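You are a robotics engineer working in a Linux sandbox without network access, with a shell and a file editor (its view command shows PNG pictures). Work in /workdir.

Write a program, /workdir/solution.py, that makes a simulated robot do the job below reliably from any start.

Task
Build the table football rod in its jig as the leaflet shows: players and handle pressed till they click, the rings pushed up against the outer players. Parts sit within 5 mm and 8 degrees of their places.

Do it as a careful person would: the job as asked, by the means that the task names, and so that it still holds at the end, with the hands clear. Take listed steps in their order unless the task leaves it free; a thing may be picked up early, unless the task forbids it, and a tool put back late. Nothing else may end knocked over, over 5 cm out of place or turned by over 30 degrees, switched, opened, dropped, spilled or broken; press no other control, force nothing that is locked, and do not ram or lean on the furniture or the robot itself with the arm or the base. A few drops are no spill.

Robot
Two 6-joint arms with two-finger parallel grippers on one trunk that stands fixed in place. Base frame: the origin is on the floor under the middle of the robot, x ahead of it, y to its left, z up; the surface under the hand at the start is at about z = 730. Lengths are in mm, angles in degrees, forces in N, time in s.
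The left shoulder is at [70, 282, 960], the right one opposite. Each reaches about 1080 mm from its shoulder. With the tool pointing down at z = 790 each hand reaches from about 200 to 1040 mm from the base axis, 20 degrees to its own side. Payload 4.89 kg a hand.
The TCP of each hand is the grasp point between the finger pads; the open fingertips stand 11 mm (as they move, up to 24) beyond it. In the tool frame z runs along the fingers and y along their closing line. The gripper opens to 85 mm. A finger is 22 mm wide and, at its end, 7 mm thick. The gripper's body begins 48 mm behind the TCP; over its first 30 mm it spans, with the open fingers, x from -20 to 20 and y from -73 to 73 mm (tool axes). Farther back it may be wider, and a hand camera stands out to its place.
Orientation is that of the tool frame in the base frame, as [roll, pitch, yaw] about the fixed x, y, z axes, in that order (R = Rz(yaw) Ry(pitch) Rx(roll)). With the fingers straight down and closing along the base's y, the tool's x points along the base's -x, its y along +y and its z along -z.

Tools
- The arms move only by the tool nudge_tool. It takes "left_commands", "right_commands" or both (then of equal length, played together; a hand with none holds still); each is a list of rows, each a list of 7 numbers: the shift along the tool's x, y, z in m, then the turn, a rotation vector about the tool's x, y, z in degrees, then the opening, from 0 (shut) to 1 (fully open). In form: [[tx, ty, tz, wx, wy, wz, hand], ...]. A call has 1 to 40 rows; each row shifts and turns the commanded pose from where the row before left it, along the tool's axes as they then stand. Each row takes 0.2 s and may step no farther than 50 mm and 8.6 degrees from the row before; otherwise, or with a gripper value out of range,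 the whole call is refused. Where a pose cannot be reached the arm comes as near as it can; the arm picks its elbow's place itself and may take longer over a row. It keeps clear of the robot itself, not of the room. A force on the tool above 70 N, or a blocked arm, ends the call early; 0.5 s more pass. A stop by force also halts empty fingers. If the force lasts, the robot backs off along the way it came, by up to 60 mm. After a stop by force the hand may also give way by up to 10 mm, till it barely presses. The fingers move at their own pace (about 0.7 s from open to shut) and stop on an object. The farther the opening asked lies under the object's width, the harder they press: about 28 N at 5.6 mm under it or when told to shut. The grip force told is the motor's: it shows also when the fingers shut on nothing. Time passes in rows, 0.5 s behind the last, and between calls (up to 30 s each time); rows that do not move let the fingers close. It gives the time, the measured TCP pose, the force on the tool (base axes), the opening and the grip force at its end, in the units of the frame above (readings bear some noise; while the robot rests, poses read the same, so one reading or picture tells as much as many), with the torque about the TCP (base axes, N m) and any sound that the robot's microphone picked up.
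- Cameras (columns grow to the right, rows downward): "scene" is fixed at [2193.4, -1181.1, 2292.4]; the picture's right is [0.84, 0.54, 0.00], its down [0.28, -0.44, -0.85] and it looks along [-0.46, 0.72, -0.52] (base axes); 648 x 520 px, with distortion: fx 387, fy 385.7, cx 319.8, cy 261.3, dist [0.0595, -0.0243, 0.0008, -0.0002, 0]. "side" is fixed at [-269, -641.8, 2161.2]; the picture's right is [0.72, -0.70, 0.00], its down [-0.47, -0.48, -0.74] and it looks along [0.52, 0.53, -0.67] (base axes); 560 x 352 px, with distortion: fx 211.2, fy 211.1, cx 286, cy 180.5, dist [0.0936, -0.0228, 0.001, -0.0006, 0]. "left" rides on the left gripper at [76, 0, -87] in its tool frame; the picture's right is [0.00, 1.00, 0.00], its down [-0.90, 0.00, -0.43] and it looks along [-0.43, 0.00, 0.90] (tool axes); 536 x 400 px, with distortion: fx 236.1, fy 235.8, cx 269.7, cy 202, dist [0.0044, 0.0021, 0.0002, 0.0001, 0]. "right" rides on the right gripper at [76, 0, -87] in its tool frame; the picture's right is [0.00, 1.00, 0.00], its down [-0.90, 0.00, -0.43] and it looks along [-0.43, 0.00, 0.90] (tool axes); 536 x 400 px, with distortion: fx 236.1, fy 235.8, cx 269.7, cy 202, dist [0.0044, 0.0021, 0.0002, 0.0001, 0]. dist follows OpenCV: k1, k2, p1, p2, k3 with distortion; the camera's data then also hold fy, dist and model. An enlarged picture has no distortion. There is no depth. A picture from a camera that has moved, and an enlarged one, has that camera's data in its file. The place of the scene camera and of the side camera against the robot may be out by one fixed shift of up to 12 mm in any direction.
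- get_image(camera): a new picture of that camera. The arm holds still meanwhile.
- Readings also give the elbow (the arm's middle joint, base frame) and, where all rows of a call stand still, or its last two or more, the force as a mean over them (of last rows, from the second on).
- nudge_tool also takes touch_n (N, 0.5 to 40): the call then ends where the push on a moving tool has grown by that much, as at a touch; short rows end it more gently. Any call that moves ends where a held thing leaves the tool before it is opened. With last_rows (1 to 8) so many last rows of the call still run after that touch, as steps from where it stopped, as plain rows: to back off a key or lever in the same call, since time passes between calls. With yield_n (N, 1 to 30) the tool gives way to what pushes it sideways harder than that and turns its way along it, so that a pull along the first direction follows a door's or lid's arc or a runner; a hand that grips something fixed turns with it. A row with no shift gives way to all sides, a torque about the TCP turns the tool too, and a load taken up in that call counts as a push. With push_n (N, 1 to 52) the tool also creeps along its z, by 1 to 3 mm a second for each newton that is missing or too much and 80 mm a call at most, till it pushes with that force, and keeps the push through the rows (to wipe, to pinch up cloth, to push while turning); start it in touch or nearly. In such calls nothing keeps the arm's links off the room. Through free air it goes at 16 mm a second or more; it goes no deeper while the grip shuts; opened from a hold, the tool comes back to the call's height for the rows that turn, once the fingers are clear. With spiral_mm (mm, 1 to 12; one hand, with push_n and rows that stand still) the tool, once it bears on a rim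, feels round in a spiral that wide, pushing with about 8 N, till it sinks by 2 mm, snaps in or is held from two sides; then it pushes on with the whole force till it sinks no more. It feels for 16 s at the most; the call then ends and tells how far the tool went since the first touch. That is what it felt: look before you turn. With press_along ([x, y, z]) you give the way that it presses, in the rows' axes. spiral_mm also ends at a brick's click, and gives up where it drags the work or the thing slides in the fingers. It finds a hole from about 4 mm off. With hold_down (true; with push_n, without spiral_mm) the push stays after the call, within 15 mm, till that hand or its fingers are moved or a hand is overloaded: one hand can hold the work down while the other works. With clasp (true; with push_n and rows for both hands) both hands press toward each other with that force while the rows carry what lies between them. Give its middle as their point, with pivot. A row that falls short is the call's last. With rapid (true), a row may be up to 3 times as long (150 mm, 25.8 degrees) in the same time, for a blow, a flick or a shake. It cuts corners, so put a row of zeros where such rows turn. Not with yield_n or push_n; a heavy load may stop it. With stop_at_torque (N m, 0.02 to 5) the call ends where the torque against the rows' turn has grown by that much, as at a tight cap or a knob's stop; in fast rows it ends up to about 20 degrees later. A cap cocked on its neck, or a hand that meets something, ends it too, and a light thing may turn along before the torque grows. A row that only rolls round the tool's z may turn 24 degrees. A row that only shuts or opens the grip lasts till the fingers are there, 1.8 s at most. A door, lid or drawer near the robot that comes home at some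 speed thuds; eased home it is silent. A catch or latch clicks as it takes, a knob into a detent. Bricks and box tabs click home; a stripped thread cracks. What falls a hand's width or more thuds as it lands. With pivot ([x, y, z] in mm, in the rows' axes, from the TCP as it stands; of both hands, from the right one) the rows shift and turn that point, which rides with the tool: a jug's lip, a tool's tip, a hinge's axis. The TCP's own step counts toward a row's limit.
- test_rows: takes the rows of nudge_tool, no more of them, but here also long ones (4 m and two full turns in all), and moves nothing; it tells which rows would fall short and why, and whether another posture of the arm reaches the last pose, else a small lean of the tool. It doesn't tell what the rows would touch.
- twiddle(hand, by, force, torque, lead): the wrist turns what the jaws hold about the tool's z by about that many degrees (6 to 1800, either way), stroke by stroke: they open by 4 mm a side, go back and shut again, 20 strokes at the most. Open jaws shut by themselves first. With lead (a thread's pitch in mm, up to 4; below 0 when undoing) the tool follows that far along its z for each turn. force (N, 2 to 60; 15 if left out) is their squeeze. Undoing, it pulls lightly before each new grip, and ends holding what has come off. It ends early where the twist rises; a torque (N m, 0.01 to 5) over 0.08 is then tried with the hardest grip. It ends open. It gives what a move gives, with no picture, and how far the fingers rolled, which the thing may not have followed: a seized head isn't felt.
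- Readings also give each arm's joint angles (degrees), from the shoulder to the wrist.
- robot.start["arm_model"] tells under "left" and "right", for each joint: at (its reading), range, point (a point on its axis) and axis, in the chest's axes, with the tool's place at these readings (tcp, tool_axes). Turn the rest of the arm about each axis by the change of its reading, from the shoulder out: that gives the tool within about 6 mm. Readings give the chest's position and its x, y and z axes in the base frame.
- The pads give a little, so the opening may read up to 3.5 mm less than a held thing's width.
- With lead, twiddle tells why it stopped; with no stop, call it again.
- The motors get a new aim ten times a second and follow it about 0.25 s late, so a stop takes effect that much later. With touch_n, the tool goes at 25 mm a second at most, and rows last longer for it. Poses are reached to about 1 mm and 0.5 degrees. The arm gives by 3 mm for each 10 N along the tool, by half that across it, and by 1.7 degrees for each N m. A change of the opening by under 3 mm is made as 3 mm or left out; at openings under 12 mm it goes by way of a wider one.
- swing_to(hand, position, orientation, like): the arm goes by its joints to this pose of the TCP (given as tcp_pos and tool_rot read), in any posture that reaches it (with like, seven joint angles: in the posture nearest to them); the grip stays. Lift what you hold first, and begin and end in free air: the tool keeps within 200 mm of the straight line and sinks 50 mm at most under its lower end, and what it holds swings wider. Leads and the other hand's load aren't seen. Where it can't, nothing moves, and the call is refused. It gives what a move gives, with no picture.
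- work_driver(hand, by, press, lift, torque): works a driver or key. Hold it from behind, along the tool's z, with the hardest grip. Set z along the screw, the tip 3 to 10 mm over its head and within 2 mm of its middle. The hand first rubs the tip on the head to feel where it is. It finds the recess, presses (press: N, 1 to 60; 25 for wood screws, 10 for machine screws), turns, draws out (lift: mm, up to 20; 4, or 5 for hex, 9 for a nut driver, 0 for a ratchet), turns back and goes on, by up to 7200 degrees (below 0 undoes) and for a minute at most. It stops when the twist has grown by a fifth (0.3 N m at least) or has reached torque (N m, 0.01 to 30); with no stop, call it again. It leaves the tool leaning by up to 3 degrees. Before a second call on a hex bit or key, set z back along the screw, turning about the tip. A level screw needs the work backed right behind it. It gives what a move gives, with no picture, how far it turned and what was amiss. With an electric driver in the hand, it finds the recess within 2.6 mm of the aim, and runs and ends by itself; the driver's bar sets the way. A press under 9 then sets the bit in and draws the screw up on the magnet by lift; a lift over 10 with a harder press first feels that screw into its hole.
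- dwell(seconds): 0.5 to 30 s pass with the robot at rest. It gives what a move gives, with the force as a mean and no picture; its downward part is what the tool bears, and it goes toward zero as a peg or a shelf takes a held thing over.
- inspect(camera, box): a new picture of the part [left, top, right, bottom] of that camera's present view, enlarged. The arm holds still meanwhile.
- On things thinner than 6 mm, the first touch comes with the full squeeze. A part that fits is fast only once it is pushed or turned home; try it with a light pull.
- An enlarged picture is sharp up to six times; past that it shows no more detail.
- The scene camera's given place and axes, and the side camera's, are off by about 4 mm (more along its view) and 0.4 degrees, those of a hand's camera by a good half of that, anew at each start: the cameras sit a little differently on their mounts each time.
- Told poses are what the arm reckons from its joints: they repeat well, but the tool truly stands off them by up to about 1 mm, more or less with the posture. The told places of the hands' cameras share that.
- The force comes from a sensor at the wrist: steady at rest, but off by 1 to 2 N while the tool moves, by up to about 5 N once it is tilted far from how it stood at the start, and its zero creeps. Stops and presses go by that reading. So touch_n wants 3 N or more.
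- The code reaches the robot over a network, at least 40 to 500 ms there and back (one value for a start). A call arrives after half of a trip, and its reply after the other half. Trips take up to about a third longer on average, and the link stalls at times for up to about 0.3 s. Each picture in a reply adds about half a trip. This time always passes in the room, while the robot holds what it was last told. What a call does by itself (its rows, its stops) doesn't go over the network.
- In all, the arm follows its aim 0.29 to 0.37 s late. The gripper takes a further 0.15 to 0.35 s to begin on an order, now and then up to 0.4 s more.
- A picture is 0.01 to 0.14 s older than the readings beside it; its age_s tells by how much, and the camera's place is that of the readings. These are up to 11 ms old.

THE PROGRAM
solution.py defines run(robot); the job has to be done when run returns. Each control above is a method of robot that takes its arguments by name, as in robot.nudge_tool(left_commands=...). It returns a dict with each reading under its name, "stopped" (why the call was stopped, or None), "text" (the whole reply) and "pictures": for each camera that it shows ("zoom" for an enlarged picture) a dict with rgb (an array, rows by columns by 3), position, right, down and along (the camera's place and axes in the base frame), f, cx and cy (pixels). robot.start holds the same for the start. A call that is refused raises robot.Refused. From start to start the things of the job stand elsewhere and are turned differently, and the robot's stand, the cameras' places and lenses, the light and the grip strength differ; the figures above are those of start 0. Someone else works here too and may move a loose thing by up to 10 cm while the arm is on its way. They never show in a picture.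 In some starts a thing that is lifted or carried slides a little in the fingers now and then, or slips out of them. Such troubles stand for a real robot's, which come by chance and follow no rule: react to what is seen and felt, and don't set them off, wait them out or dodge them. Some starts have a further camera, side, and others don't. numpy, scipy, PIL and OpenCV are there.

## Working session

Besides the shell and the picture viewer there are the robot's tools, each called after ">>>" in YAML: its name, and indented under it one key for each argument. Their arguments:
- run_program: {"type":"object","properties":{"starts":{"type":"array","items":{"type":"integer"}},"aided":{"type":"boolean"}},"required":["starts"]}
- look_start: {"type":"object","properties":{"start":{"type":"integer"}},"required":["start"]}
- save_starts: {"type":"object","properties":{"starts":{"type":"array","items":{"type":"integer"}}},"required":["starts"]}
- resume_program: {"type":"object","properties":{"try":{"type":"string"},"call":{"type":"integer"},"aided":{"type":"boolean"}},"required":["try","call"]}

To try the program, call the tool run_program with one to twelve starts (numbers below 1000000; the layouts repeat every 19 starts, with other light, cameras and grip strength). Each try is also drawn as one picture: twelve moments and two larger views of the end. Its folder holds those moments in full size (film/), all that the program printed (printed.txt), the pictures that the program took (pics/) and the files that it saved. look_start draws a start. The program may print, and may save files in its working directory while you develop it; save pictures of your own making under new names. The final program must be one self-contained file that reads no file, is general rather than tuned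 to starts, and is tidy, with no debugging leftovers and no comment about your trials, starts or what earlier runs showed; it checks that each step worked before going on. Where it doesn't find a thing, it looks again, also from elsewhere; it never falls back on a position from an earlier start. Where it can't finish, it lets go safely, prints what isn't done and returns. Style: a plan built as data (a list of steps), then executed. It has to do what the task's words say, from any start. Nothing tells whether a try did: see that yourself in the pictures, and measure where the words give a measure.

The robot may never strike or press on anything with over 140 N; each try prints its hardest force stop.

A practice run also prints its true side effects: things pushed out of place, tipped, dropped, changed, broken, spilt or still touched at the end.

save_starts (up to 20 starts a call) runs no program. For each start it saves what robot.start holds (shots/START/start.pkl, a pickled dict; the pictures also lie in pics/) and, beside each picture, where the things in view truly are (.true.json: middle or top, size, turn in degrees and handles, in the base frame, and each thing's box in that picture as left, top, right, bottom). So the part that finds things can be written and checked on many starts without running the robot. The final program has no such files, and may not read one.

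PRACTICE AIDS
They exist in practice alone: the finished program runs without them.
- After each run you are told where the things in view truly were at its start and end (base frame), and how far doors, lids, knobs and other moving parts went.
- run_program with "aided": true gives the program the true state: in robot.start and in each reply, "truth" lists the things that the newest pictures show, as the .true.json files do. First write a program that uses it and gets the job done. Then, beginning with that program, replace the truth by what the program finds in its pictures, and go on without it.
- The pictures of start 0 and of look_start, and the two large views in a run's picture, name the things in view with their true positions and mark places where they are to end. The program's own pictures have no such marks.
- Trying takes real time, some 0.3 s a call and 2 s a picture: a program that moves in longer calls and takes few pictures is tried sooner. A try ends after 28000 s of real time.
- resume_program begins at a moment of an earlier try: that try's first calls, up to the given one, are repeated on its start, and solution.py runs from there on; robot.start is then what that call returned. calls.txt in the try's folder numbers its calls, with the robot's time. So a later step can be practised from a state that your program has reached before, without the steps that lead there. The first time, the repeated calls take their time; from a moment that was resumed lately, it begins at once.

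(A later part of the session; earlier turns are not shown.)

>>> run_program:
  starts: [108,109,110,111,112,113,114,115,116,117,118]
  aided: true

```text
start 108: the program ran to its end; ended at 916 s after 395 calls; force stops 0; side effects: none; picture: runs/039_start108/film.png
truly, at the start (base frame, mm): player back shell middle [380.0, 190.0, 739.0], turned -150.0 degrees; player back shell middle [384.0, -168.0, 739.0], turned 9.0 degrees; player back shell middle [562.0, -483.0, 739.0], turned 4.0 degrees; football rod middle [681.0, -80.0, 758.0], turned 0.0 degrees; spacer middle [622.0, 74.0, 749.0], turned 0.0 degrees; buffer middle [622.0, -74.0, 751.0], turned 91.0 degrees; spacer middle [622.0, 149.0, 749.0], turned 0.0 degrees; buffer middle [622.0, -139.0, 751.0], turned -90.0 degrees; bearing middle [622.0, 5.0, 753.0], turned 180.0 degrees; player front shell middle [543.0, 311.0, 737.0], turned 44.0 degrees; player front shell middle [379.0, 7.0, 737.0], turned 23.0 degrees; player front shell middle [479.0, -355.0, 737.0], turned 63.0 degrees; rod handle middle [622.0, -255.0, 750.0], turned -2.0 degrees; leaflet middle [857.0, -44.0, 863.0], turned -82.0 degrees
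truly, at the end (base frame, mm): player back shell middle [506.0, 149.0, 770.0], turned -90.0 degrees; player back shell middle [507.0, -39.0, 770.0], turned -90.0 degrees; player back shell middle [507.0, -230.0, 770.0], turned -90.0 degrees; football rod middle [525.0, -73.0, 775.0], turned -180.0 degrees; spacer middle [526.0, -253.0, 774.0], turned 0.0 degrees; buffer middle [525.0, 192.0, 774.0], turned -178.0 degrees; spacer middle [525.0, 172.0, 774.0], turned 0.0 degrees; buffer middle [526.0, -273.0, 774.0], turned 0.0 degrees; bearing middle [525.0, -297.0, 774.0], turned -180.0 degrees; player front shell middle [506.0, 149.0, 782.0], turned -90.0 degrees; player front shell middle [507.0, -39.0, 782.0], turned -90.0 degrees; player front shell middle [507.0, -230.0, 782.0], turned -90.0 degrees; rod handle middle [526.0, -373.0, 774.0], turned 0.0 degrees; wash nozzle middle [420.0, -890.0, 746.0], turned -90.0 degrees; wash nozzle middle [480.0, -890.0, 746.0], turned -90.0 degrees
The rod is built.

start 109: the simulator could not run this start; take another

start 110: the program ran to its end; ended at 848 s after 386 calls; force stops 0; side effects: none; picture: runs/039_start110/film.png
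truly, at the start (base frame, mm): player back shell middle [358.0, 329.0, 739.0], turned -154.0 degrees; player back shell middle [335.0, -250.0, 739.0], turned 9.0 degrees; player back shell middle [350.0, -395.0, 739.0], turned -93.0 degrees; football rod middle [631.0, -130.0, 758.0], turned 0.0 degrees; spacer middle [571.0, 24.0, 749.0], turned 0.0 degrees; buffer middle [572.0, -124.0, 751.0], turned 91.0 degrees; spacer middle [571.0, 99.0, 749.0], turned 0.0 degrees; buffer middle [572.0, -189.0, 751.0], turned -90.0 degrees; bearing middle [572.0, -45.0, 753.0], turned -180.0 degrees; player front shell middle [321.0, -40.0, 737.0], turned -46.0 degrees; player front shell middle [370.0, 177.0, 737.0], turned 81.0 degrees; player front shell middle [532.0, -451.0, 737.0], turned -89.0 degrees; rod handle middle [572.0, -305.0, 750.0], turned -2.0 degrees; leaflet middle [800.0, -141.0, 863.0], turned -87.0 degrees
truly, at the end (base frame, mm): player back shell middle [455.0, 100.0, 770.0], turned -90.0 degrees; player back shell middle [456.0, -89.0, 770.0], turned -90.0 degrees; player back shell middle [457.0, -280.0, 770.0], turned -90.0 degrees; football rod middle [475.0, -123.0, 775.0], turned -180.0 degrees; spacer middle [476.0, -303.0, 774.0], turned 0.0 degrees; buffer middle [474.0, 144.0, 774.0], turned -179.0 degrees; spacer middle [474.0, 124.0, 774.0], turned 0.0 degrees; buffer middle [476.0, -323.0, 774.0], turned -180.0 degrees; bearing middle [476.0, -347.0, 774.0], turned -180.0 degrees; player front shell middle [456.0, -89.0, 782.0], turned -90.0 degrees; player front shell middle [455.0, 100.0, 782.0], turned -90.0 degrees; player front shell middle [457.0, -279.0, 782.0], turned -90.0 degrees; rod handle middle [477.0, -423.0,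 774.0], turned 1.0 degrees
The rod is built.

start 111: the program ran to its end; ended at 782 s after 398 calls; force stops 0; side effects: none; picture: runs/039_start111/film.png
truly, at the start (base frame, mm): player back shell middle [439.0, 405.0, 739.0], turned -140.0 degrees; player back shell middle [383.0, -166.0, 739.0], turned 33.0 degrees; player back shell middle [420.0, -322.0, 739.0], turned 63.0 degrees; football rod middle [681.0, -30.0, 758.0], turned 0.0 degrees; spacer middle [622.0, 124.0, 749.0], turned 0.0 degrees; buffer middle [622.0, -24.0, 751.0], turned 91.0 degrees; spacer middle [622.0, 199.0, 749.0], turned 0.0 degrees; buffer middle [622.0, -89.0, 751.0], turned -90.0 degrees; bearing middle [622.0, 55.0, 753.0], turned 180.0 degrees; player front shell middle [441.0, 298.0, 737.0], turned 91.0 degrees; player front shell middle [371.0, 84.0, 737.0], turned 52.0 degrees; player front shell middle [483.0, -515.0, 737.0], turned -37.0 degrees; rod handle middle [622.0, -205.0, 750.0], turned -2.0 degrees; leaflet middle [814.0, -95.0, 863.0], turned -92.0 degrees
truly, at the end (base frame, mm): player back shell middle [507.0, 200.0, 770.0], turned -90.0 degrees; player back shell middle [507.0, 11.0, 770.0], turned -90.0 degrees; player back shell middle [507.0, -180.0, 770.0], turned -90.0 degrees; football rod middle [526.0, -23.0, 775.0], turned -180.0 degrees; spacer middle [526.0, -203.0, 774.0], turned 0.0 degrees; buffer middle [525.0, 243.0, 774.0], turned -2.0 degrees; spacer middle [525.0, 223.0, 774.0], turned 180.0 degrees; buffer middle [526.0, -223.0, 774.0], turned 0.0 degrees; bearing middle [526.0, -247.0, 774.0], turned 180.0 degrees; player front shell middle [507.0, 200.0, 782.0], turned -90.0 degrees;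 player front shell middle [507.0, 11.0, 782.0], turned -90.0 degrees; player front shell middle [507.0, -179.0, 782.0], turned -90.0 degrees; rod handle middle [526.0, -323.0, 774.0], turned 1.0 degrees; wash nozzle middle [420.0, -840.0, 746.0], turned -90.0 degrees; wash nozzle middle [480.0, -840.0, 746.0], turned -90.0 degrees; wash nozzle middle [540.0, -840.0, 746.0], turned -90.0 degrees
The rod is built.

start 112: the program ran to its end; ended at 976 s after 490 calls; force stops 0; side effects: none; picture: runs/039_start112/film.png
truly, at the start (base frame, mm): player back shell middle [543.0, 272.0, 739.0], turned -101.0 degrees; player back shell middle [542.0, -304.0, 739.0], turned 79.0 degrees; player back shell middle [622.0, -455.0, 739.0], turned -13.0 degrees; football rod middle [781.0, -80.0, 758.0], turned 0.0 degrees; spacer middle [722.0, 74.0, 749.0], turned 0.0 degrees; buffer middle [722.0, -74.0, 751.0], turned 91.0 degrees; spacer middle [722.0, 149.0, 749.0], turned 0.0 degrees; buffer middle [722.0, -139.0, 751.0], turned -90.0 degrees; bearing middle [722.0, 5.0, 753.0], turned 180.0 degrees; player front shell middle [714.0, 279.0, 737.0], turned -17.0 degrees; player front shell middle [476.0, 152.0, 737.0], turned 164.0 degrees; player front shell middle [514.0, -465.0, 737.0], turned 49.0 degrees; rod handle middle [722.0, -255.0, 750.0], turned -2.0 degrees
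truly, at the end (base frame, mm): player back shell middle [606.0, 149.0, 770.0], turned -90.0 degrees; player back shell middle [606.0, -39.0, 770.0], turned -90.0 degrees; player back shell middle [607.0, -230.0, 770.0], turned -90.0 degrees; football rod middle [625.0, -74.0, 775.0], turned -180.0 degrees; spacer middle [626.0, -254.0, 774.0], turned 0.0 degrees; buffer middle [625.0, 192.0, 774.0], turned 169.0 degrees; spacer middle [625.0, 172.0, 774.0], turned 1.0 degrees; buffer middle [626.0, -274.0, 774.0], turned 0.0 degrees; bearing middle [626.0, -298.0, 774.0], turned 0.0 degrees; player front shell middle [606.0, 149.0, 782.0], turned -90.0 degrees; player front shell middle [606.0, -39.0, 782.0], turned -90.0 degrees; player front shell middle [607.0, -230.0, 782.0], turned -90.0 degrees; rod handle middle [626.0, -374.0, 774.0], turned -180.0 degrees
Trouble in 'lay the middle back shell': the back shell slipped out of the fingers
Trouble in 'press the handle home': the handle did not click
Trouble in 'press the handle home': the handle is not made out on the rod
The rod is built.

start 113: the program ran to its end; ended at 805 s after 406 calls; force stops 0; side effects: none; picture: runs/039_start113/film.png
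truly, at the start (base frame, mm): player back shell middle [370.0, 328.0, 739.0], turned 141.0 degrees; player back shell middle [348.0, -118.0, 739.0], turned 53.0 degrees; player back shell middle [538.0, -396.0, 739.0], turned 177.0 degrees; football rod middle [681.0, -30.0, 758.0], turned 0.0 degrees; spacer middle [622.0, 124.0, 749.0], turned 0.0 degrees; buffer middle [622.0, -24.0, 751.0], turned 91.0 degrees; spacer middle [622.0, 199.0, 749.0], turned 0.0 degrees; buffer middle [622.0, -89.0, 751.0], turned -90.0 degrees; bearing middle [622.0, 55.0, 753.0], turned 180.0 degrees; player front shell middle [513.0, 325.0, 737.0], turned 60.0 degrees; player front shell middle [365.0, 105.0, 737.0], turned -4.0 degrees; player front shell middle [318.0, -324.0, 737.0], turned -13.0 degrees; rod handle middle [622.0, -205.0, 750.0], turned -2.0 degrees; leaflet middle [869.0, -17.0, 863.0], turned -90.0 degrees
truly, at the end (base frame, mm): player back shell middle [506.0, 199.0, 770.0], turned -90.0 degrees; player back shell middle [506.0, 11.0, 770.0], turned -90.0 degrees; player back shell middle [507.0, -180.0, 770.0], turned -90.0 degrees; football rod middle [525.0, -23.0, 775.0], turned -180.0 degrees; spacer middle [526.0, -203.0, 774.0], turned 0.0 degrees; buffer middle [524.0, 242.0, 774.0], turned 176.0 degrees; spacer middle [524.0, 222.0, 774.0], turned 1.0 degrees; buffer middle [526.0, -223.0, 774.0], turned 0.0 degrees; bearing middle [526.0, -247.0, 774.0], turned 0.0 degrees; player front shell middle [506.0, 199.0, 782.0], turned -90.0 degrees; player front shell middle [506.0, 11.0, 782.0], turned -90.0 degrees; player front shell middle [507.0, -180.0, 782.0], turned -90.0 degrees; rod handle middle [527.0, -323.0, 774.0], turned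 1.0 degrees; wash nozzle middle [420.0, -840.0, 746.0], turned -90.0 degrees; wash nozzle middle [480.0, -840.0, 746.0], turned -90.0 degrees; wash nozzle middle [540.0, -840.0, 746.0], turned -90.0 degrees
The rod is built.

start 114: the simulator could not run this start; take another

start 115: the simulator could not run this start; take another

start 116: the program ran to its end; ended at 996 s after 475 calls; force stops 0; side effects: none; picture: runs/039_start116/film.png
truly, at the start (base frame, mm): player back shell middle [625.0, 392.0, 739.0], turned -97.0 degrees; player back shell middle [368.0, -32.0, 739.0], turned -180.0 degrees; player back shell middle [522.0, -351.0, 739.0], turned 146.0 degrees; football rod middle [681.0, -30.0, 758.0], turned 0.0 degrees; spacer middle [622.0, 124.0, 749.0], turned 0.0 degrees; buffer middle [622.0, -24.0, 751.0], turned 91.0 degrees; spacer middle [622.0, 199.0, 749.0], turned 0.0 degrees; buffer middle [622.0, -89.0, 751.0], turned -90.0 degrees; bearing middle [622.0, 55.0, 753.0], turned 180.0 degrees; player front shell middle [383.0, 187.0, 737.0], turned 148.0 degrees; player front shell middle [425.0, 291.0, 737.0], turned 88.0 degrees; player front shell middle [576.0, -498.0, 737.0], turned 107.0 degrees; rod handle middle [622.0, -205.0, 750.0], turned -2.0 degrees; leaflet middle [879.0, 87.0, 863.0], turned -88.0 degrees
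truly, at the end (base frame, mm): player back shell middle [506.0, 200.0, 770.0], turned -90.0 degrees; player back shell middle [506.0, 11.0, 770.0], turned -90.0 degrees; player back shell middle [507.0, -180.0, 770.0], turned -90.0 degrees; football rod middle [525.0, -23.0, 775.0], turned -180.0 degrees; spacer middle [526.0, -203.0, 774.0], turned 0.0 degrees; buffer middle [524.0, 244.0, 774.0], turned -167.0 degrees; spacer middle [525.0, 224.0, 774.0], turned 0.0 degrees; buffer middle [526.0, -223.0, 774.0], turned 0.0 degrees; bearing middle [526.0, -247.0, 774.0], turned 180.0 degrees; player front shell middle [507.0, -180.0, 782.0], turned -90.0 degrees; player front shell middle [506.0, 200.0, 782.0], turned -90.0 degrees; player front shell middle [506.0, 11.0, 782.0], turned -90.0 degrees; rod handle middle [526.0, -323.0, 774.0], turned 9.0 degrees; wash nozzle middle [420.0, -840.0, 746.0], turned -90.0 degrees; wash nozzle middle [480.0, -840.0, 746.0], turned -90.0 degrees; wash nozzle middle [540.0, -840.0, 746.0], turned -90.0 degrees
Trouble in 'lay the middle front shell': the fingers met something on their way to the front shell
Trouble in 'lay the right front shell': the fingers met something on their way to the front shell
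Trouble in 'lay the right front shell': the fingers met something on their way to the front shell
The rod is built.

start 117: the program ran to its end; ended at 917 s after 412 calls; force stops 0; side effects: none; picture: runs/039_start117/film.png
truly, at the start (base frame, mm): player back shell middle [709.0, 383.0, 739.0], turned 150.0 degrees; player back shell middle [477.0, -302.0, 739.0], turned -173.0 degrees; player back shell middle [446.0, -98.0, 739.0], turned -174.0 degrees; football rod middle [731.0, -30.0, 758.0], turned 0.0 degrees; spacer middle [672.0, 124.0, 749.0], turned 0.0 degrees; buffer middle [672.0, -24.0, 751.0], turned 91.0 degrees; spacer middle [672.0, 199.0, 749.0], turned 0.0 degrees; buffer middle [672.0, -89.0, 751.0], turned -90.0 degrees; bearing middle [672.0, 55.0, 753.0], turned 180.0 degrees; player front shell middle [425.0, 69.0, 737.0], turned 19.0 degrees; player front shell middle [444.0, 337.0, 737.0], turned 147.0 degrees; player front shell middle [543.0, -477.0, 737.0], turned -62.0 degrees; rod handle middle [672.0, -205.0, 750.0], turned -2.0 degrees; leaflet middle [916.0, -131.0, 863.0], turned -97.0 degrees
truly, at the end (base frame, mm): player back shell middle [556.0, 199.0, 770.0], turned -90.0 degrees; player back shell middle [556.0, -180.0, 770.0], turned -90.0 degrees; player back shell middle [556.0, 11.0, 770.0], turned -90.0 degrees; football rod middle [575.0, -23.0, 775.0], turned -180.0 degrees; spacer middle [576.0, -203.0, 774.0], turned 0.0 degrees; buffer middle [575.0, 243.0, 774.0], turned 0.0 degrees; spacer middle [575.0, 223.0, 774.0], turned 0.0 degrees; buffer middle [576.0, -223.0, 774.0], turned 180.0 degrees; bearing middle [576.0, -247.0, 774.0], turned -180.0 degrees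; player front shell middle [556.0, 11.0, 782.0], turned -90.0 degrees; player front shell middle [556.0, 199.0, 782.0], turned -90.0 degrees; player front shell middle [556.0, -180.0, 782.0], turned -90.0 degrees; rod handle middle [576.0, -323.0, 774.0], turned 0.0 degrees; wash nozzle middle [470.0, -840.0, 746.0], turned -90.0 degrees; wash nozzle middle [530.0, -840.0, 746.0], turned -90.0 degrees; wash nozzle middle [590.0, -840.0, 746.0], turned -90.0 degrees
Trouble in 'lay the right back shell': the back shell slipped out of the fingers
The rod is built.

start 118: the simulator could not run this start; take another
```

```bash
cd /workdir && ls && wc -l src/*.py && cat runs/039_start112/notes.txt | tail -80
```

```text
bak
brief.sh
build.sh
bundle.py
cal.pkl
cases.pkl
cases.py
coldev.py
core.py
dev.py
dimfit.py
edit.py
exp1.py
exp2.py
final.sh
fit3.pkl
fit3.py
fit4.pkl
fit4.py
fit5.py
fit6.py
fitjig.py
fitparts.py
fitparts2.py
fitshell.py
jigpar.pkl
lay.py
lib0.py
lib1.py
mapdev.py
mont.py
off.py
pics
res.py
rp.py
runs
seats.pkl
shots
solution.py
src
stage1.py
start0
t1.py
t10.py
t11.py
t12.py
t13.py
t14.py
t15.py
t16.py
t17.py
t18.py
t19.py
t2.py
t20.py
t21.py
t22.py
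t23.py
t24.py
t25.py
t26.py
t27.py
t28.py
t3.py
t4.py
t5.py
t6.py
t7.py
t8.py
t9.py
v
vis.py
  166 src/dbg.py
  173 src/old_rest.py
   93 src/p0_pose.py
  188 src/p1_shape.py
  168 src/p2_picture.py
  135 src/p3_sight.py
  238 src/p4_parts.py
  155 src/p5_arm.py
  507 src/p6_job.py
   62 src/p7_plan.py
   58 src/x_arm0.py
 1943 total
look spacer (0.3 0.3 0.2 | 0.0 0.0 0.0) 0.87
grasp right (721.9 68.1 765.6 | 127.0 127.4 0.0) 29.70 hold (5.5 0.0 16.8 | 0.0 180.0 0.0) 0.00
      TRUE spacer [625.0, -393.0, 774.0] 0.00 90 [758.0, 789.0]
load spacer (-0.1 0.0 -0.1 | -0.0 -0.0 -0.1) 0.86 wide (-0.0 0.0 -0.1 | 0.0 -0.0 -0.1) 0.86
rod (-0.6 0.4 -0.0 | 0.0 -0.0 -0.0) 0.90
enter 0 0 (11.7 -0.1 0.3 | -0.1 -0.2 -0.1) [-0.2 -0.1 0.1]
slide (0.8 0.3 -0.0 | -0.1 -0.1 -0.0) [-0.1 -1.4 -0.4]
      TRUE spacer [626.0, -253.0, 774.0] 0.00 90 [758.0, 790.0]
gap spacer (0.2 0.4 -0.6 | 0.1 -0.2 0.1) 0.96 0.77
AT call 365 cpu 132.94 MB 550
STEP thread the right buffer
look buffer (-0.5 0.3 1.0 | 0.0 0.0 -0.0) 1.09
look buffer (0.2 0.3 -0.0 | 0.0 0.0 0.0) 1.04
grasp right (721.6 -139.0 767.3 | 127.6 126.9 0.2) 31.80 hold (-0.0 0.0 15.6 | 0.0 180.0 0.0) 0.00
      TRUE buffer [626.0, -402.0, 775.0] 125.00 90 [758.0, 791.0]
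load buffer (0.1 0.3 0.1 | -0.0 -0.2 -0.2) 0.82 wide (-0.0 0.3 0.4 | 0.0 -0.5 -0.2) 0.83
rod (0.4 0.9 0.0 | 0.0 -0.0 -0.0) 0.94
enter 0 0 (11.5 -0.3 -0.3 | 0.3 0.0 0.2) [-0.2 -0.1 -0.5]
      TRUE buffer [626.0, -378.0, 774.0] 138.00 90 [757.0, 791.0]
load buffer (-0.3 0.2 0.2 | -0.0 0.1 -0.1) 0.81 wide (-0.5 0.2 0.4 | -0.0 0.2 -0.1) 0.81
slide (1.3 -0.2 -1.1 | 0.2 -0.1 0.0) [-0.3 -2.6 -1.4]
      TRUE buffer [626.0, -273.0, 774.0] 4.00 90 [757.0, 791.0]
gap buffer (-1.2 0.0 1.0 | -0.3 0.0 -0.1) 0.92 0.76
AT call 386 cpu 135.80 MB 550
STEP thread the bearing
look bearing (0.5 0.2 -1.5 | 0.0 0.0 1.5) 1.12
look bearing (0.0 0.1 -0.1 | 0.0 0.0 -0.0) 1.09
grasp right (722.5 3.2 766.9 | -126.9 -127.1 0.1) 35.70 hold (2.0 0.0 14.3 | 0.0 180.0 0.0) 0.00
      TRUE bearing [626.0, -397.0, 775.0] -2.00 90 [756.0, 795.0]
load bearing (-0.1 -0.1 0.6 | 0.0 -0.2 -0.0) 0.94 wide (-0.2 -0.1 0.9 | 0.0 -0.4 -0.0) 0.94
rod (0.6 0.4 0.0 | 0.0 -0.0 -0.0) 0.91
enter 0 0 (12.5 -0.1 0.2 | 0.1 0.2 -0.0) [-0.4 -0.2 -0.3]
slide (-0.0 0.5 -0.3 | 0.1 0.1 -0.0) [-0.7 -0.9 -0.7]
      TRUE bearing [626.0, -298.0, 774.0] 0.00 90 [753.0, 794.0]
gap bearing (0.9 0.5 -0.5 | -0.1 0.2 0.1) 1.06 0.90
AT call 406 cpu 137.96 MB 550
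STEP put the handle on
look handle (0.1 -0.5 -0.2 | 0.0 0.0 -0.2) 0.95
look handle (0.1 -0.3 0.7 | 0.0 0.0 -0.1) 0.98
grasp right (721.5 -269.9 766.6 | 127.1 127.3 0.1) 31.50 hold (15.0 0.0 15.7 | 0.0 180.0 0.0) 0.00
      TRUE rod handle [625.0, -437.0, 774.0] -6.00 89 [755.0, 792.0]
load handle (-0.1 -0.1 -0.5 | 0.0 -0.6 -0.0) 0.90 wide (-0.5 -0.0 0.0 | 0.0 -5.5 -0.0) 0.83
rod (-0.1 0.6 0.0 | 0.0 -0.0 -0.0) 1.00
enter 0 0 (11.4 0.2 0.0 | 0.1 0.0 -0.1) [-1.0 -1.3 0.2]
slide (-35.5 0.1 -1.6 | 0.1 -0.2 -0.0) [-0.8 -0.5 0.4]
slide (-35.5 -0.0 -1.6 | 0.1 -0.2 -0.0) [-0.9 -0.7 -0.6]
slide (-35.3 0.1 -1.6 | 0.1 -0.2 -0.0) [-1.1 -0.8 0.3]
      TRUE buffer [625.0, 196.0, 774.0] 0.00 90 [757.0, 791.0]
      TRUE spacer [625.0, 176.0, 774.0] 0.00 90 [758.0, 790.0]
      TRUE rod handle [626.0, -413.0, 769.0] 126.00 97 [745.0, 792.0]
gap handle (40.1 1.5 0.8 | -0.1 -0.2 0.3) 0.42 0.00
AT call 427 cpu 140.03 MB 550
STEP press the handle home
gap handle (39.9 1.7 0.7 | -0.1 -0.2 0.7) 0.67 0.00
pushed (6.5 0.2 0.1 | 0.1 -0.2 -0.1)
pressed (26.9 -0.2 -0.0 | -0.2 0.2 0.0)
Trouble in 'press the handle home': the handle did not click
STEP press the handle home
      TRUE rod handle [626.0, -392.0, 773.0] 169.00 92 [752.0, 794.0]
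Trouble in 'press the handle home': the handle is not made out on the rod
STEP press the handle home
   looks handle (624.3 -390.6 781.3 | -0.3 5.0 -85.9) 0.58
examine handle (627.3 -375.3 749.8 | 0.0 0.0 -89.2) -> (626.7 -392.2 773.3 | -2.9 6.7 -89.5) 0.85
      TRUTH ([626.0, -392.0, 773.0], 169.0, 92, [752.0, 794.0])
gap handle (17.1 0.5 -0.2 | 0.0 -0.0 -0.2) 0.75 0.00
pushed (23.0 -0.0 -0.9 | -0.1 -0.0 0.0)
      CALL 470 936.90 None heard: snap
pressed (24.4 0.2 -1.1 | -0.1 -0.0 0.0)
      TRUE rod handle [626.0, -373.0, 774.0] -180.00 90 [755.0, 794.0]
gap handle (-2.0 0.7 -0.6 | 0.0 -0.0 -0.0) 0.99 0.00
AT call 477 cpu 145.48 MB 550
STEP push the right rings up
gap bearing (0.8 0.5 -0.6 | -0.1 0.2 0.1) 1.00 0.90
AT call 479 cpu 145.77 MB 550
STEP push the left rings up
gap buffer (3.1 0.4 -0.9 | -0.0 0.2 0.1) 0.80 0.73
pushed (7.3 -0.1 0.3 | 0.2 -0.2 -0.1)
pressed (7.3 -0.1 0.3 | 0.2 -0.2 -0.1)
gap buffer (-0.3 0.5 -1.1 | -0.0 0.2 0.2) 0.97 0.68
The rod is built.
```

```bash
cd /workdir && cat runs/039_start116/notes.txt | head -200
```

```text
AT call 0 cpu 0.79 MB 102
STEP find the jig and the parts
      TRUE nail bag [1155.0, -165.0, 1175.0] 172.00 0 [1050.0, 1300.0]
      TRUE tip box [1155.0, -45.0, 1133.0] -168.00 0 [1050.0, 1217.0]
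felt 0.42
calibrate left (505.8 10.2 729.2 | 0.1 0.0 -0.1) 0.79 (-0.7 0.6 -2.5 | -0.0 0.1 -0.1)
felt 1.28
calibrate right (504.8 9.6 729.7 | 0.0 0.1 -0.1) 0.70 (-0.9 1.6 2.5 | -0.3 0.4 -0.0)
survey 
    jig (504.8 9.6 729.7 | 0.0 0.1 -0.1) 
    leaflet (782.0 87.8 729.7 | 0.0 0.0 1.0) 
    back shell (625.1 392.6 729.9 | 0.0 0.0 -6.8) 
    front shell (426.7 292.1 728.6 | 0.0 0.0 177.9) 
    spacer (622.3 199.0 749.0 | 0.0 0.0 88.1) 
    front shell (383.9 188.8 728.6 | -0.0 -0.0 -121.9) 
    spacer (621.7 124.0 749.8 | 0.0 0.0 89.7) 
    bearing (622.8 55.2 752.8 | 0.0 0.0 89.0) 
    buffer (623.0 -23.6 747.8 | 0.0 0.0 89.8) 
    rod (681.6 -30.3 756.2 | 0.0 0.0 -89.9) 
    back shell (367.5 -30.8 729.0 | 0.0 0.0 -89.5) 
    buffer (622.9 -89.0 747.9 | 0.0 0.0 90.8) 
    handle (620.9 -203.2 751.6 | 0.0 0.0 -89.9) 
    back shell (521.8 -350.5 729.8 | -0.0 -0.0 -123.8) 
    front shell (576.6 -497.4 731.0 | -0.0 -0.0 -162.9)
AT call 36 cpu 38.45 MB 586
STEP lay the left back shell
look back shell (-0.3 0.9 -0.0 | 0.0 0.0 -0.5) 0.97
look back shell (0.1 -0.2 -0.0 | 0.0 0.0 -0.1) 0.98
grasp left (610.4 395.7 757.1 | -11.9 -179.6 0.2) 28.10 hold (-15.0 0.0 26.6 | 0.0 180.0 0.0) 0.00
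      TRUE player back shell [507.0, 200.0, 793.0] -91.00 1 [783.0, 802.0]
load back shell (0.3 0.7 -0.4 | -0.0 0.1 -0.3) 0.71 wide (1.2 0.7 -0.9 | -0.0 -1.6 -0.4) 0.72
target (0.6 0.4 -0.1 | -0.0 -0.0 -0.0) 0.79
seat (-0.3 0.1 -0.3 | 0.3 -0.1 -0.1) [0.1 -0.6 0.9]
      TRUE player back shell [507.0, 200.0, 770.0] -90.00 0 [761.0, 779.0]
confirm back shell (0.1 -0.1 0.1 | 0.0 0.7 -0.2) 1.03
AT call 57 cpu 40.16 MB 586
STEP lay the middle back shell
look back shell (0.1 0.8 -0.0 | 0.0 0.0 -0.4) 0.98
look back shell (-0.3 0.2 -0.0 | 0.0 0.0 0.0) 0.92
grasp left (368.7 -16.2 756.5 | 127.2 127.2 -0.6) 28.10 hold (-15.0 0.0 26.6 | 0.0 180.0 0.0) 0.00
      TRUE player back shell [507.0, 11.0, 794.0] -90.00 0 [785.0, 803.0]
load back shell (1.4 0.9 -0.2 | 0.0 0.1 -0.2) 0.78 wide (2.6 0.9 -0.1 | 0.0 -3.0 -0.4) 0.77
target (0.5 0.2 -0.1 | -0.0 -0.0 0.0) 0.61
seat (0.2 0.7 -0.6 | 0.1 -0.2 -0.0) [0.1 -0.4 1.0]
      TRUE player back shell [506.0, 10.0, 770.0] -90.00 0 [761.0, 779.0]
confirm back shell (0.2 0.3 0.1 | -0.0 0.4 -0.4) 0.99
AT call 77 cpu 80.77 MB 586
STEP lay the right back shell
look back shell (0.2 -0.3 -0.0 | 0.0 0.0 -0.4) 0.99
look back shell (0.1 0.4 -0.0 | 0.0 0.0 0.0) 0.96
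grasp right (530.5 -338.7 756.7 | -159.0 -84.2 0.1) 28.10 hold (-15.0 0.0 26.6 | 0.0 180.0 0.0) 0.00
      TRUE player back shell [505.0, -181.0, 794.0] -90.00 0 [784.0, 803.0]
load back shell (0.1 -0.1 0.1 | 0.0 -0.4 -0.1) 0.75 wide (0.1 -0.1 -0.1 | -0.0 -1.4 -0.1) 0.74
target (0.3 0.3 0.1 | -0.0 0.0 0.0) 0.70
seat (-0.2 0.1 0.1 | 0.0 -0.5 -0.1) [0.0 0.6 0.6]
      TRUE player back shell [506.0, -180.0, 770.0] -90.00 0 [761.0, 779.0]
confirm back shell (-1.0 -0.2 0.8 | 0.0 0.2 -0.3) 0.83
AT call 99 cpu 82.85 MB 586
STEP lay the rod
look rod (-0.0 -0.9 1.0 | 0.0 0.0 -0.2) 0.97
look rod (-0.2 0.2 -0.1 | 0.0 0.0 -0.0) 0.95
grasp right (678.3 -30.2 770.6 | 121.4 120.7 13.2) 15.60 hold (-0.0 0.0 14.0 | 0.0 180.0 0.0) 0.00
      TRUE football rod [525.0, -25.0, 799.0] -178.00 90 [786.0, 813.0]
load rod (-0.1 -0.0 0.3 | -0.0 -0.1 -0.1) 0.82 wide (0.1 -0.1 0.5 | -0.0 -1.1 -0.1) 0.86
target (-0.2 0.1 0.0 | 0.0 0.0 0.0) 0.84
seat (0.2 0.1 0.5 | -0.2 0.1 0.0) [0.3 0.6 -2.6]
      TRUE football rod [526.0, -25.0, 775.0] -180.00 90 [763.0, 786.0]
confirm rod (-0.2 -0.1 -1.5 | 0.0 0.0 -0.1) 0.85
AT call 119 cpu 86.76 MB 586
STEP lay the left front shell
look front shell (1.5 1.2 0.0 | 0.0 0.0 -0.0) 0.94
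look front shell (0.1 0.2 0.0 | 0.0 0.0 -0.0) 0.99
grasp right (440.1 290.8 756.6 | -180.0 3.1 0.2) 28.10 hold (-15.0 0.0 26.6 | 0.0 180.0 0.0) 0.00
      TRUE player front shell [506.0, 156.0, 806.0] -90.00 0 [799.0, 813.0]
load front shell (-0.6 -0.3 -0.2 | -0.0 -0.0 -0.1) 0.80 wide (-0.3 -0.3 -0.6 | 0.0 -0.4 -0.1) 0.84
target (0.1 -0.1 0.0 | -0.0 0.0 0.2) 0.76
seat (-0.4 0.4 -1.3 | 0.0 -0.1 -0.1) [-0.2 0.4 1.3]
      TRUE player front shell [507.0, 200.0, 783.0] -90.00 1 [775.0, 791.0]
confirm front shell (0.1 0.6 1.2 | -0.0 -0.4 0.0) 0.96
AT call 149 cpu 89.17 MB 586
STEP press the left player shut
press from 1.11
      CALL 160 355.60 None heard: snap
press True 0.21
AT call 166 cpu 89.26 MB 586
STEP lay the middle front shell
look front shell (0.6 0.5 0.0 | 0.0 0.0 0.0) 1.03
look front shell (-0.3 0.0 0.0 | 0.0 0.0 0.0) 0.96
Trouble in 'lay the middle front shell': the fingers met something on their way to the front shell
STEP lay the middle front shell
   looks front shell (386.2 190.1 741.9 | -4.7 0.6 -122.9) 0.84
examine front shell (383.9 188.8 749.7 | -0.0 -0.0 -121.9) -> (384.5 188.7 730.2 | -0.5 -0.6 -121.9) 0.89
      TRUTH ([383.0, 187.0, 737.0], 148.0, 0, [730.0, 744.0]) ([507.0, 200.0, 782.0], -90.0, 0, [775.0, 789.0]) ([576.0, -498.0, 737.0], 107.0, 0, [730.0, 744.0])
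look front shell (0.7 -0.5 -0.0 | 0.0 0.0 -0.2) 1.01
look front shell (-0.3 0.5 0.0 | 0.0 0.0 0.1) 0.85
grasp right (590.4 -492.9 756.7 | 177.9 26.9 -0.3) 28.10 hold (-15.0 0.0 26.6 | 0.0 180.0 0.0) 0.00
      TRUE player front shell [506.0, -33.0, 807.0] -90.00 0 [800.0, 814.0]
load front shell (0.3 0.1 0.0 | -0.0 -0.1 -0.2) 0.75 wide (0.5 0.1 -0.5 | -0.0 -1.0 -0.2) 0.76
target (0.3 0.6 -0.0 | -0.0 -0.0 0.2) 0.74
seat (-0.5 0.1 -1.3 | 0.0 0.1 0.0) [-0.8 0.2 1.4]
      TRUE player front shell [506.0, 10.0, 783.0] -90.00 1 [775.0, 791.0]
confirm front shell (1.2 0.0 0.1 | -0.0 -0.0 -0.3) 0.90
AT call 206 cpu 103.28 MB 586
STEP press the middle player shut
press from 1.18
      CALL 215 465.90 None heard: snap
press True -0.22
AT call 221 cpu 103.34 MB 586
STEP lay the right front shell
look front shell (0.6 0.1 0.0 | 0.0 0.0 0.1) 1.06
look front shell (-0.3 -0.2 0.0 | 0.0 0.0 -0.0) 0.99
Trouble in 'lay the right front shell': the fingers met something on their way to the front shell
STEP lay the right front shell
   looks front shell (384.9 191.8 739.3 | 2.6 -7.2 -123.2) 0.86
examine front shell (384.5 188.7 749.7 | -0.0 -0.0 -121.9) -> (384.8 189.2 729.9 | -0.5 -0.3 -121.9) 0.95
      TRUTH ([383.0, 188.0, 737.0], 148.0, 0, [730.0, 744.0]) ([507.0, 200.0, 782.0], -90.0, 0, [775.0, 789.0]) ([507.0, 11.0, 782.0], -90.0, 0, [775.0, 789.0])
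look front shell (0.8 -0.1 0.0 | 0.0 0.0 0.1) 1.03
look front shell (-0.5 0.1 0.0 | 0.0 0.0 0.0) 0.92
Trouble in 'lay the right front shell': the fingers met something on their way to the front shell
STEP lay the right front shell
   looks front shell (387.7 190.6 740.8 | -4.6 0.5 -121.6) 0.85
examine front shell (384.8 189.2 749.7 | -0.0 -0.0 -121.9) -> (385.1 189.5 730.1 | -0.4 -0.5 -121.9) 0.93
      TRUTH ([384.0, 188.0, 737.0], 148.0, 0, [730.0, 744.0]) ([507.0, 200.0, 782.0], -90.0, 0, [775.0, 789.0]) ([507.0, 11.0, 782.0], -90.0, 0, [775.0, 789.0])
look front shell (1.1 -0.2 0.0 | 0.0 0.0 0.1) 0.96
look front shell (0.1 0.2 0.0 | 0.0 0.0 -0.0) 0.97
grasp left (389.5 195.2 758.3 | -149.8 -83.4 -19.8) 28.10 hold (-8.8 0.0 28.6 | -0.0 -165.0 -0.0) 8.00
      TRUE player front shell [507.0, -138.0, 805.0] -90.00 0 [798.0, 813.0]
load front shell (1.5 0.8 0.0 | 0.0 -0.1 -0.1) 0.88 wide (1.5 0.7 0.0 | 0.0 -0.3 -0.1) 0.86
target (1.1 0.3 0.1 | -0.0 -0.0 -0.0) 0.78
seat (0.5 -0.1 -3.7 | 0.0 -0.2 0.2) [0.1 0.1 0.6]
load front shell (-0.3 0.2 -0.0 | 0.0 -0.0 0.1) 0.88 wide (-0.2 0.1 -0.1 | 0.0 -0.2 0.0) 0.86
target (1.1 0.4 0.1 | -0.0 -0.0 -0.1) 0.78
seat (0.7 -0.1 -1.6 | 0.1 0.3 0.0) [0.5 0.2 1.4]
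      TRUE player front shell [506.0, -180.0, 783.0] -90.00 1 [775.0, 791.0]
confirm front shell (-0.4 -0.4 1.7 | 0.0 -0.1 0.1) 1.00
AT call 301 cpu 130.49 MB 586
STEP press the right player shut
press from 1.14
      CALL 312 691.40 None heard: snap
press True 0.24
AT call 318 cpu 130.60 MB 586
STEP thread the left spacer
look spacer (0.5 0.4 -0.3 | 0.0 0.0 1.8) 1.04
look spacer (0.1 -0.1 0.0 | 0.0 0.0 -0.1) 1.07
grasp left (622.1 205.7 765.3 | -126.6 127.7 -0.0) 30.00 hold (5.5 0.0 16.8 | 0.0 180.0 0.0) 0.00
      TRUE spacer [526.0, 292.0, 775.0] -5.00 90 [759.0, 790.0]
load spacer (-0.2 -0.6 -0.0 | -0.0 0.0 0.1) 0.91 wide (-0.2 -0.6 -0.0 | -0.0 0.1 0.1) 0.91
rod (-0.6 -0.3 -0.0 | -0.0 -0.0 0.0) 0.99
enter 0 0 (12.1 -0.1 0.1 | -0.2 0.2 -0.2) [-0.5 -0.4 -0.5]
slide (-0.2 0.2 -0.2 | -0.1 0.1 -0.1) [-0.1 0.0 -0.4]
      TRUE spacer [526.0, 223.0, 774.0] 0.00 90 [757.0, 791.0]
gap spacer (0.7 0.5 -0.2 | 0.2 0.2 0.2) 1.08 0.79
AT call 338 cpu 132.95 MB 586
STEP thread the left buffer
look buffer (0.2 0.7 2.2 | 0.0 0.0 0.1) 1.09
look buffer (-0.1 -0.3 0.4 | 0.0 0.0 -0.0) 1.07
grasp left (622.5 -24.5 766.4 | -127.1 127.3 -0.0) 31.90 hold (-0.0 0.0 15.6 | 0.0 180.0 0.0) 0.00
      TRUE buffer [526.0, 301.0, 774.0] -172.00 90 [757.0, 791.0]
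load buffer (-0.2 -0.1 0.0 | -0.0 -0.2 -0.0) 0.79 wide (-0.3 -0.1 0.2 | 0.0 -0.3 -0.0) 0.78
rod (-0.5 -0.6 -0.0 | -0.0 -0.0 0.0) 0.99
enter 0 0 (12.0 -0.5 0.1 | -0.1 -0.1 0.0) [0.3 0.4 -0.5]
      TRUE buffer [526.0, 277.0, 774.0] -168.00 90 [757.0, 791.0]
load buffer (0.1 -0.3 -0.5 | -0.0 0.0 -0.1) 0.79 wide (0.2 -0.3 -0.7 | 0.0 0.0 -0.1) 0.80
slide (0.3 0.1 -0.2 | -0.0 0.2 0.0) [0.8 0.0 -0.1]
      TRUE buffer [526.0, 243.0, 774.0] 0.00 90 [757.0, 791.0]
gap buffer (-0.5 0.4 -0.9 | 0.1 0.2 -0.1) 1.01 0.82
AT call 360 cpu 135.68 MB 586
STEP thread the right spacer
look spacer (-0.4 0.5 -0.7 | 0.0 0.0 0.2) 0.86
look spacer (0.0 -0.2 -0.4 | 0.0 0.0 0.0) 0.81
grasp right (621.9 118.5 765.9 | -127.5 -127.1 0.2) 29.50 hold (5.5 0.0 16.8 | 0.0 180.0 0.0) 0.00
      TRUE spacer [525.0, -344.0, 774.0] -2.00 90 [758.0, 790.0]
load spacer (-0.2 -0.2 -0.4 | 0.0 -0.1 -0.2) 0.86 wide (-0.0 -0.2 -0.7 | -0.0 -0.0 -0.2) 0.86
rod (1.1 0.7 0.0 | 0.0 0.0 -0.0) 0.93
enter 0 0 (11.8 0.1 0.9 | -0.1 0.3 0.3) [-0.6 0.3 0.3]
slide (-0.4 0.3 -0.6 | -0.1 0.2 0.2) [-1.1 -0.1 0.2]
      TRUE spacer [526.0, -203.0, 774.0] -1.00 90 [758.0, 790.0]
gap spacer (0.1 0.2 -0.0 | 0.1 0.3 -0.3) 0.92 0.73
AT call 381 cpu 137.77 MB 586
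STEP thread the right buffer
look buffer (-0.4 1.2 2.2 | 0.0 0.0 -0.8) 1.08
look buffer (0.1 -0.2 0.6 | 0.0 0.0 0.0) 1.03
grasp right (621.9 -89.1 766.2 | -127.5 -126.8 0.2) 31.90 hold (-0.0 0.0 15.6 | 0.0 180.0 0.0) 0.00
      TRUE buffer [524.0, -352.0, 774.0] 113.00 90 [757.0, 791.0]
load buffer (-0.1 -0.1 -0.3 | -0.0 -0.3 -0.2) 0.80 wide (0.0 -0.1 -0.5 | -0.0 -0.4 -0.2) 0.81
rod (0.4 1.8 0.0 | 0.0 0.0 -0.0) 0.98
enter 0 0 (12.3 0.2 0.6 | -0.0 -0.0 0.0) [-1.2 0.0 0.2]
      TRUE buffer [524.0, 246.0, 774.0] 0.00 90 [757.0, 791.0]
      TRUE spacer [524.0, 226.0, 774.0] 0.00 90 [757.0, 791.0]
      TRUE buffer [527.0, -328.0, 774.0] 112.00 90 [757.0, 791.0]
load buffer (0.4 -0.0 -0.2 | 0.0 -0.0 -0.2) 0.76 wide (0.5 0.0 -0.2 | 0.0 -0.0 -0.2) 0.76
slide (0.0 -0.6 -0.6 | -0.0 -0.1 0.0) [-1.1 -0.1 -0.4]
      TRUE buffer [526.0, -224.0, 774.0] 0.00 90 [757.0, 791.0]
gap buffer (-0.4 0.4 -0.2 | 0.0 -0.1 -0.4) 0.65 0.71
AT call 402 cpu 140.43 MB 586
STEP thread the bearing
look bearing (-1.1 1.3 -1.2 | 0.0 0.0 0.9) 1.09
look bearing (0.4 -0.2 0.2 | 0.0 0.0 -0.1) 1.07
grasp right (621.8 52.4 766.4 | 127.5 127.0 0.1) 36.00 hold (2.0 0.0 14.3 | 0.0 180.0 0.0) 0.00
      TRUE bearing [525.0, -347.0, 775.0] 47.00 90 [757.0, 793.0]
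```

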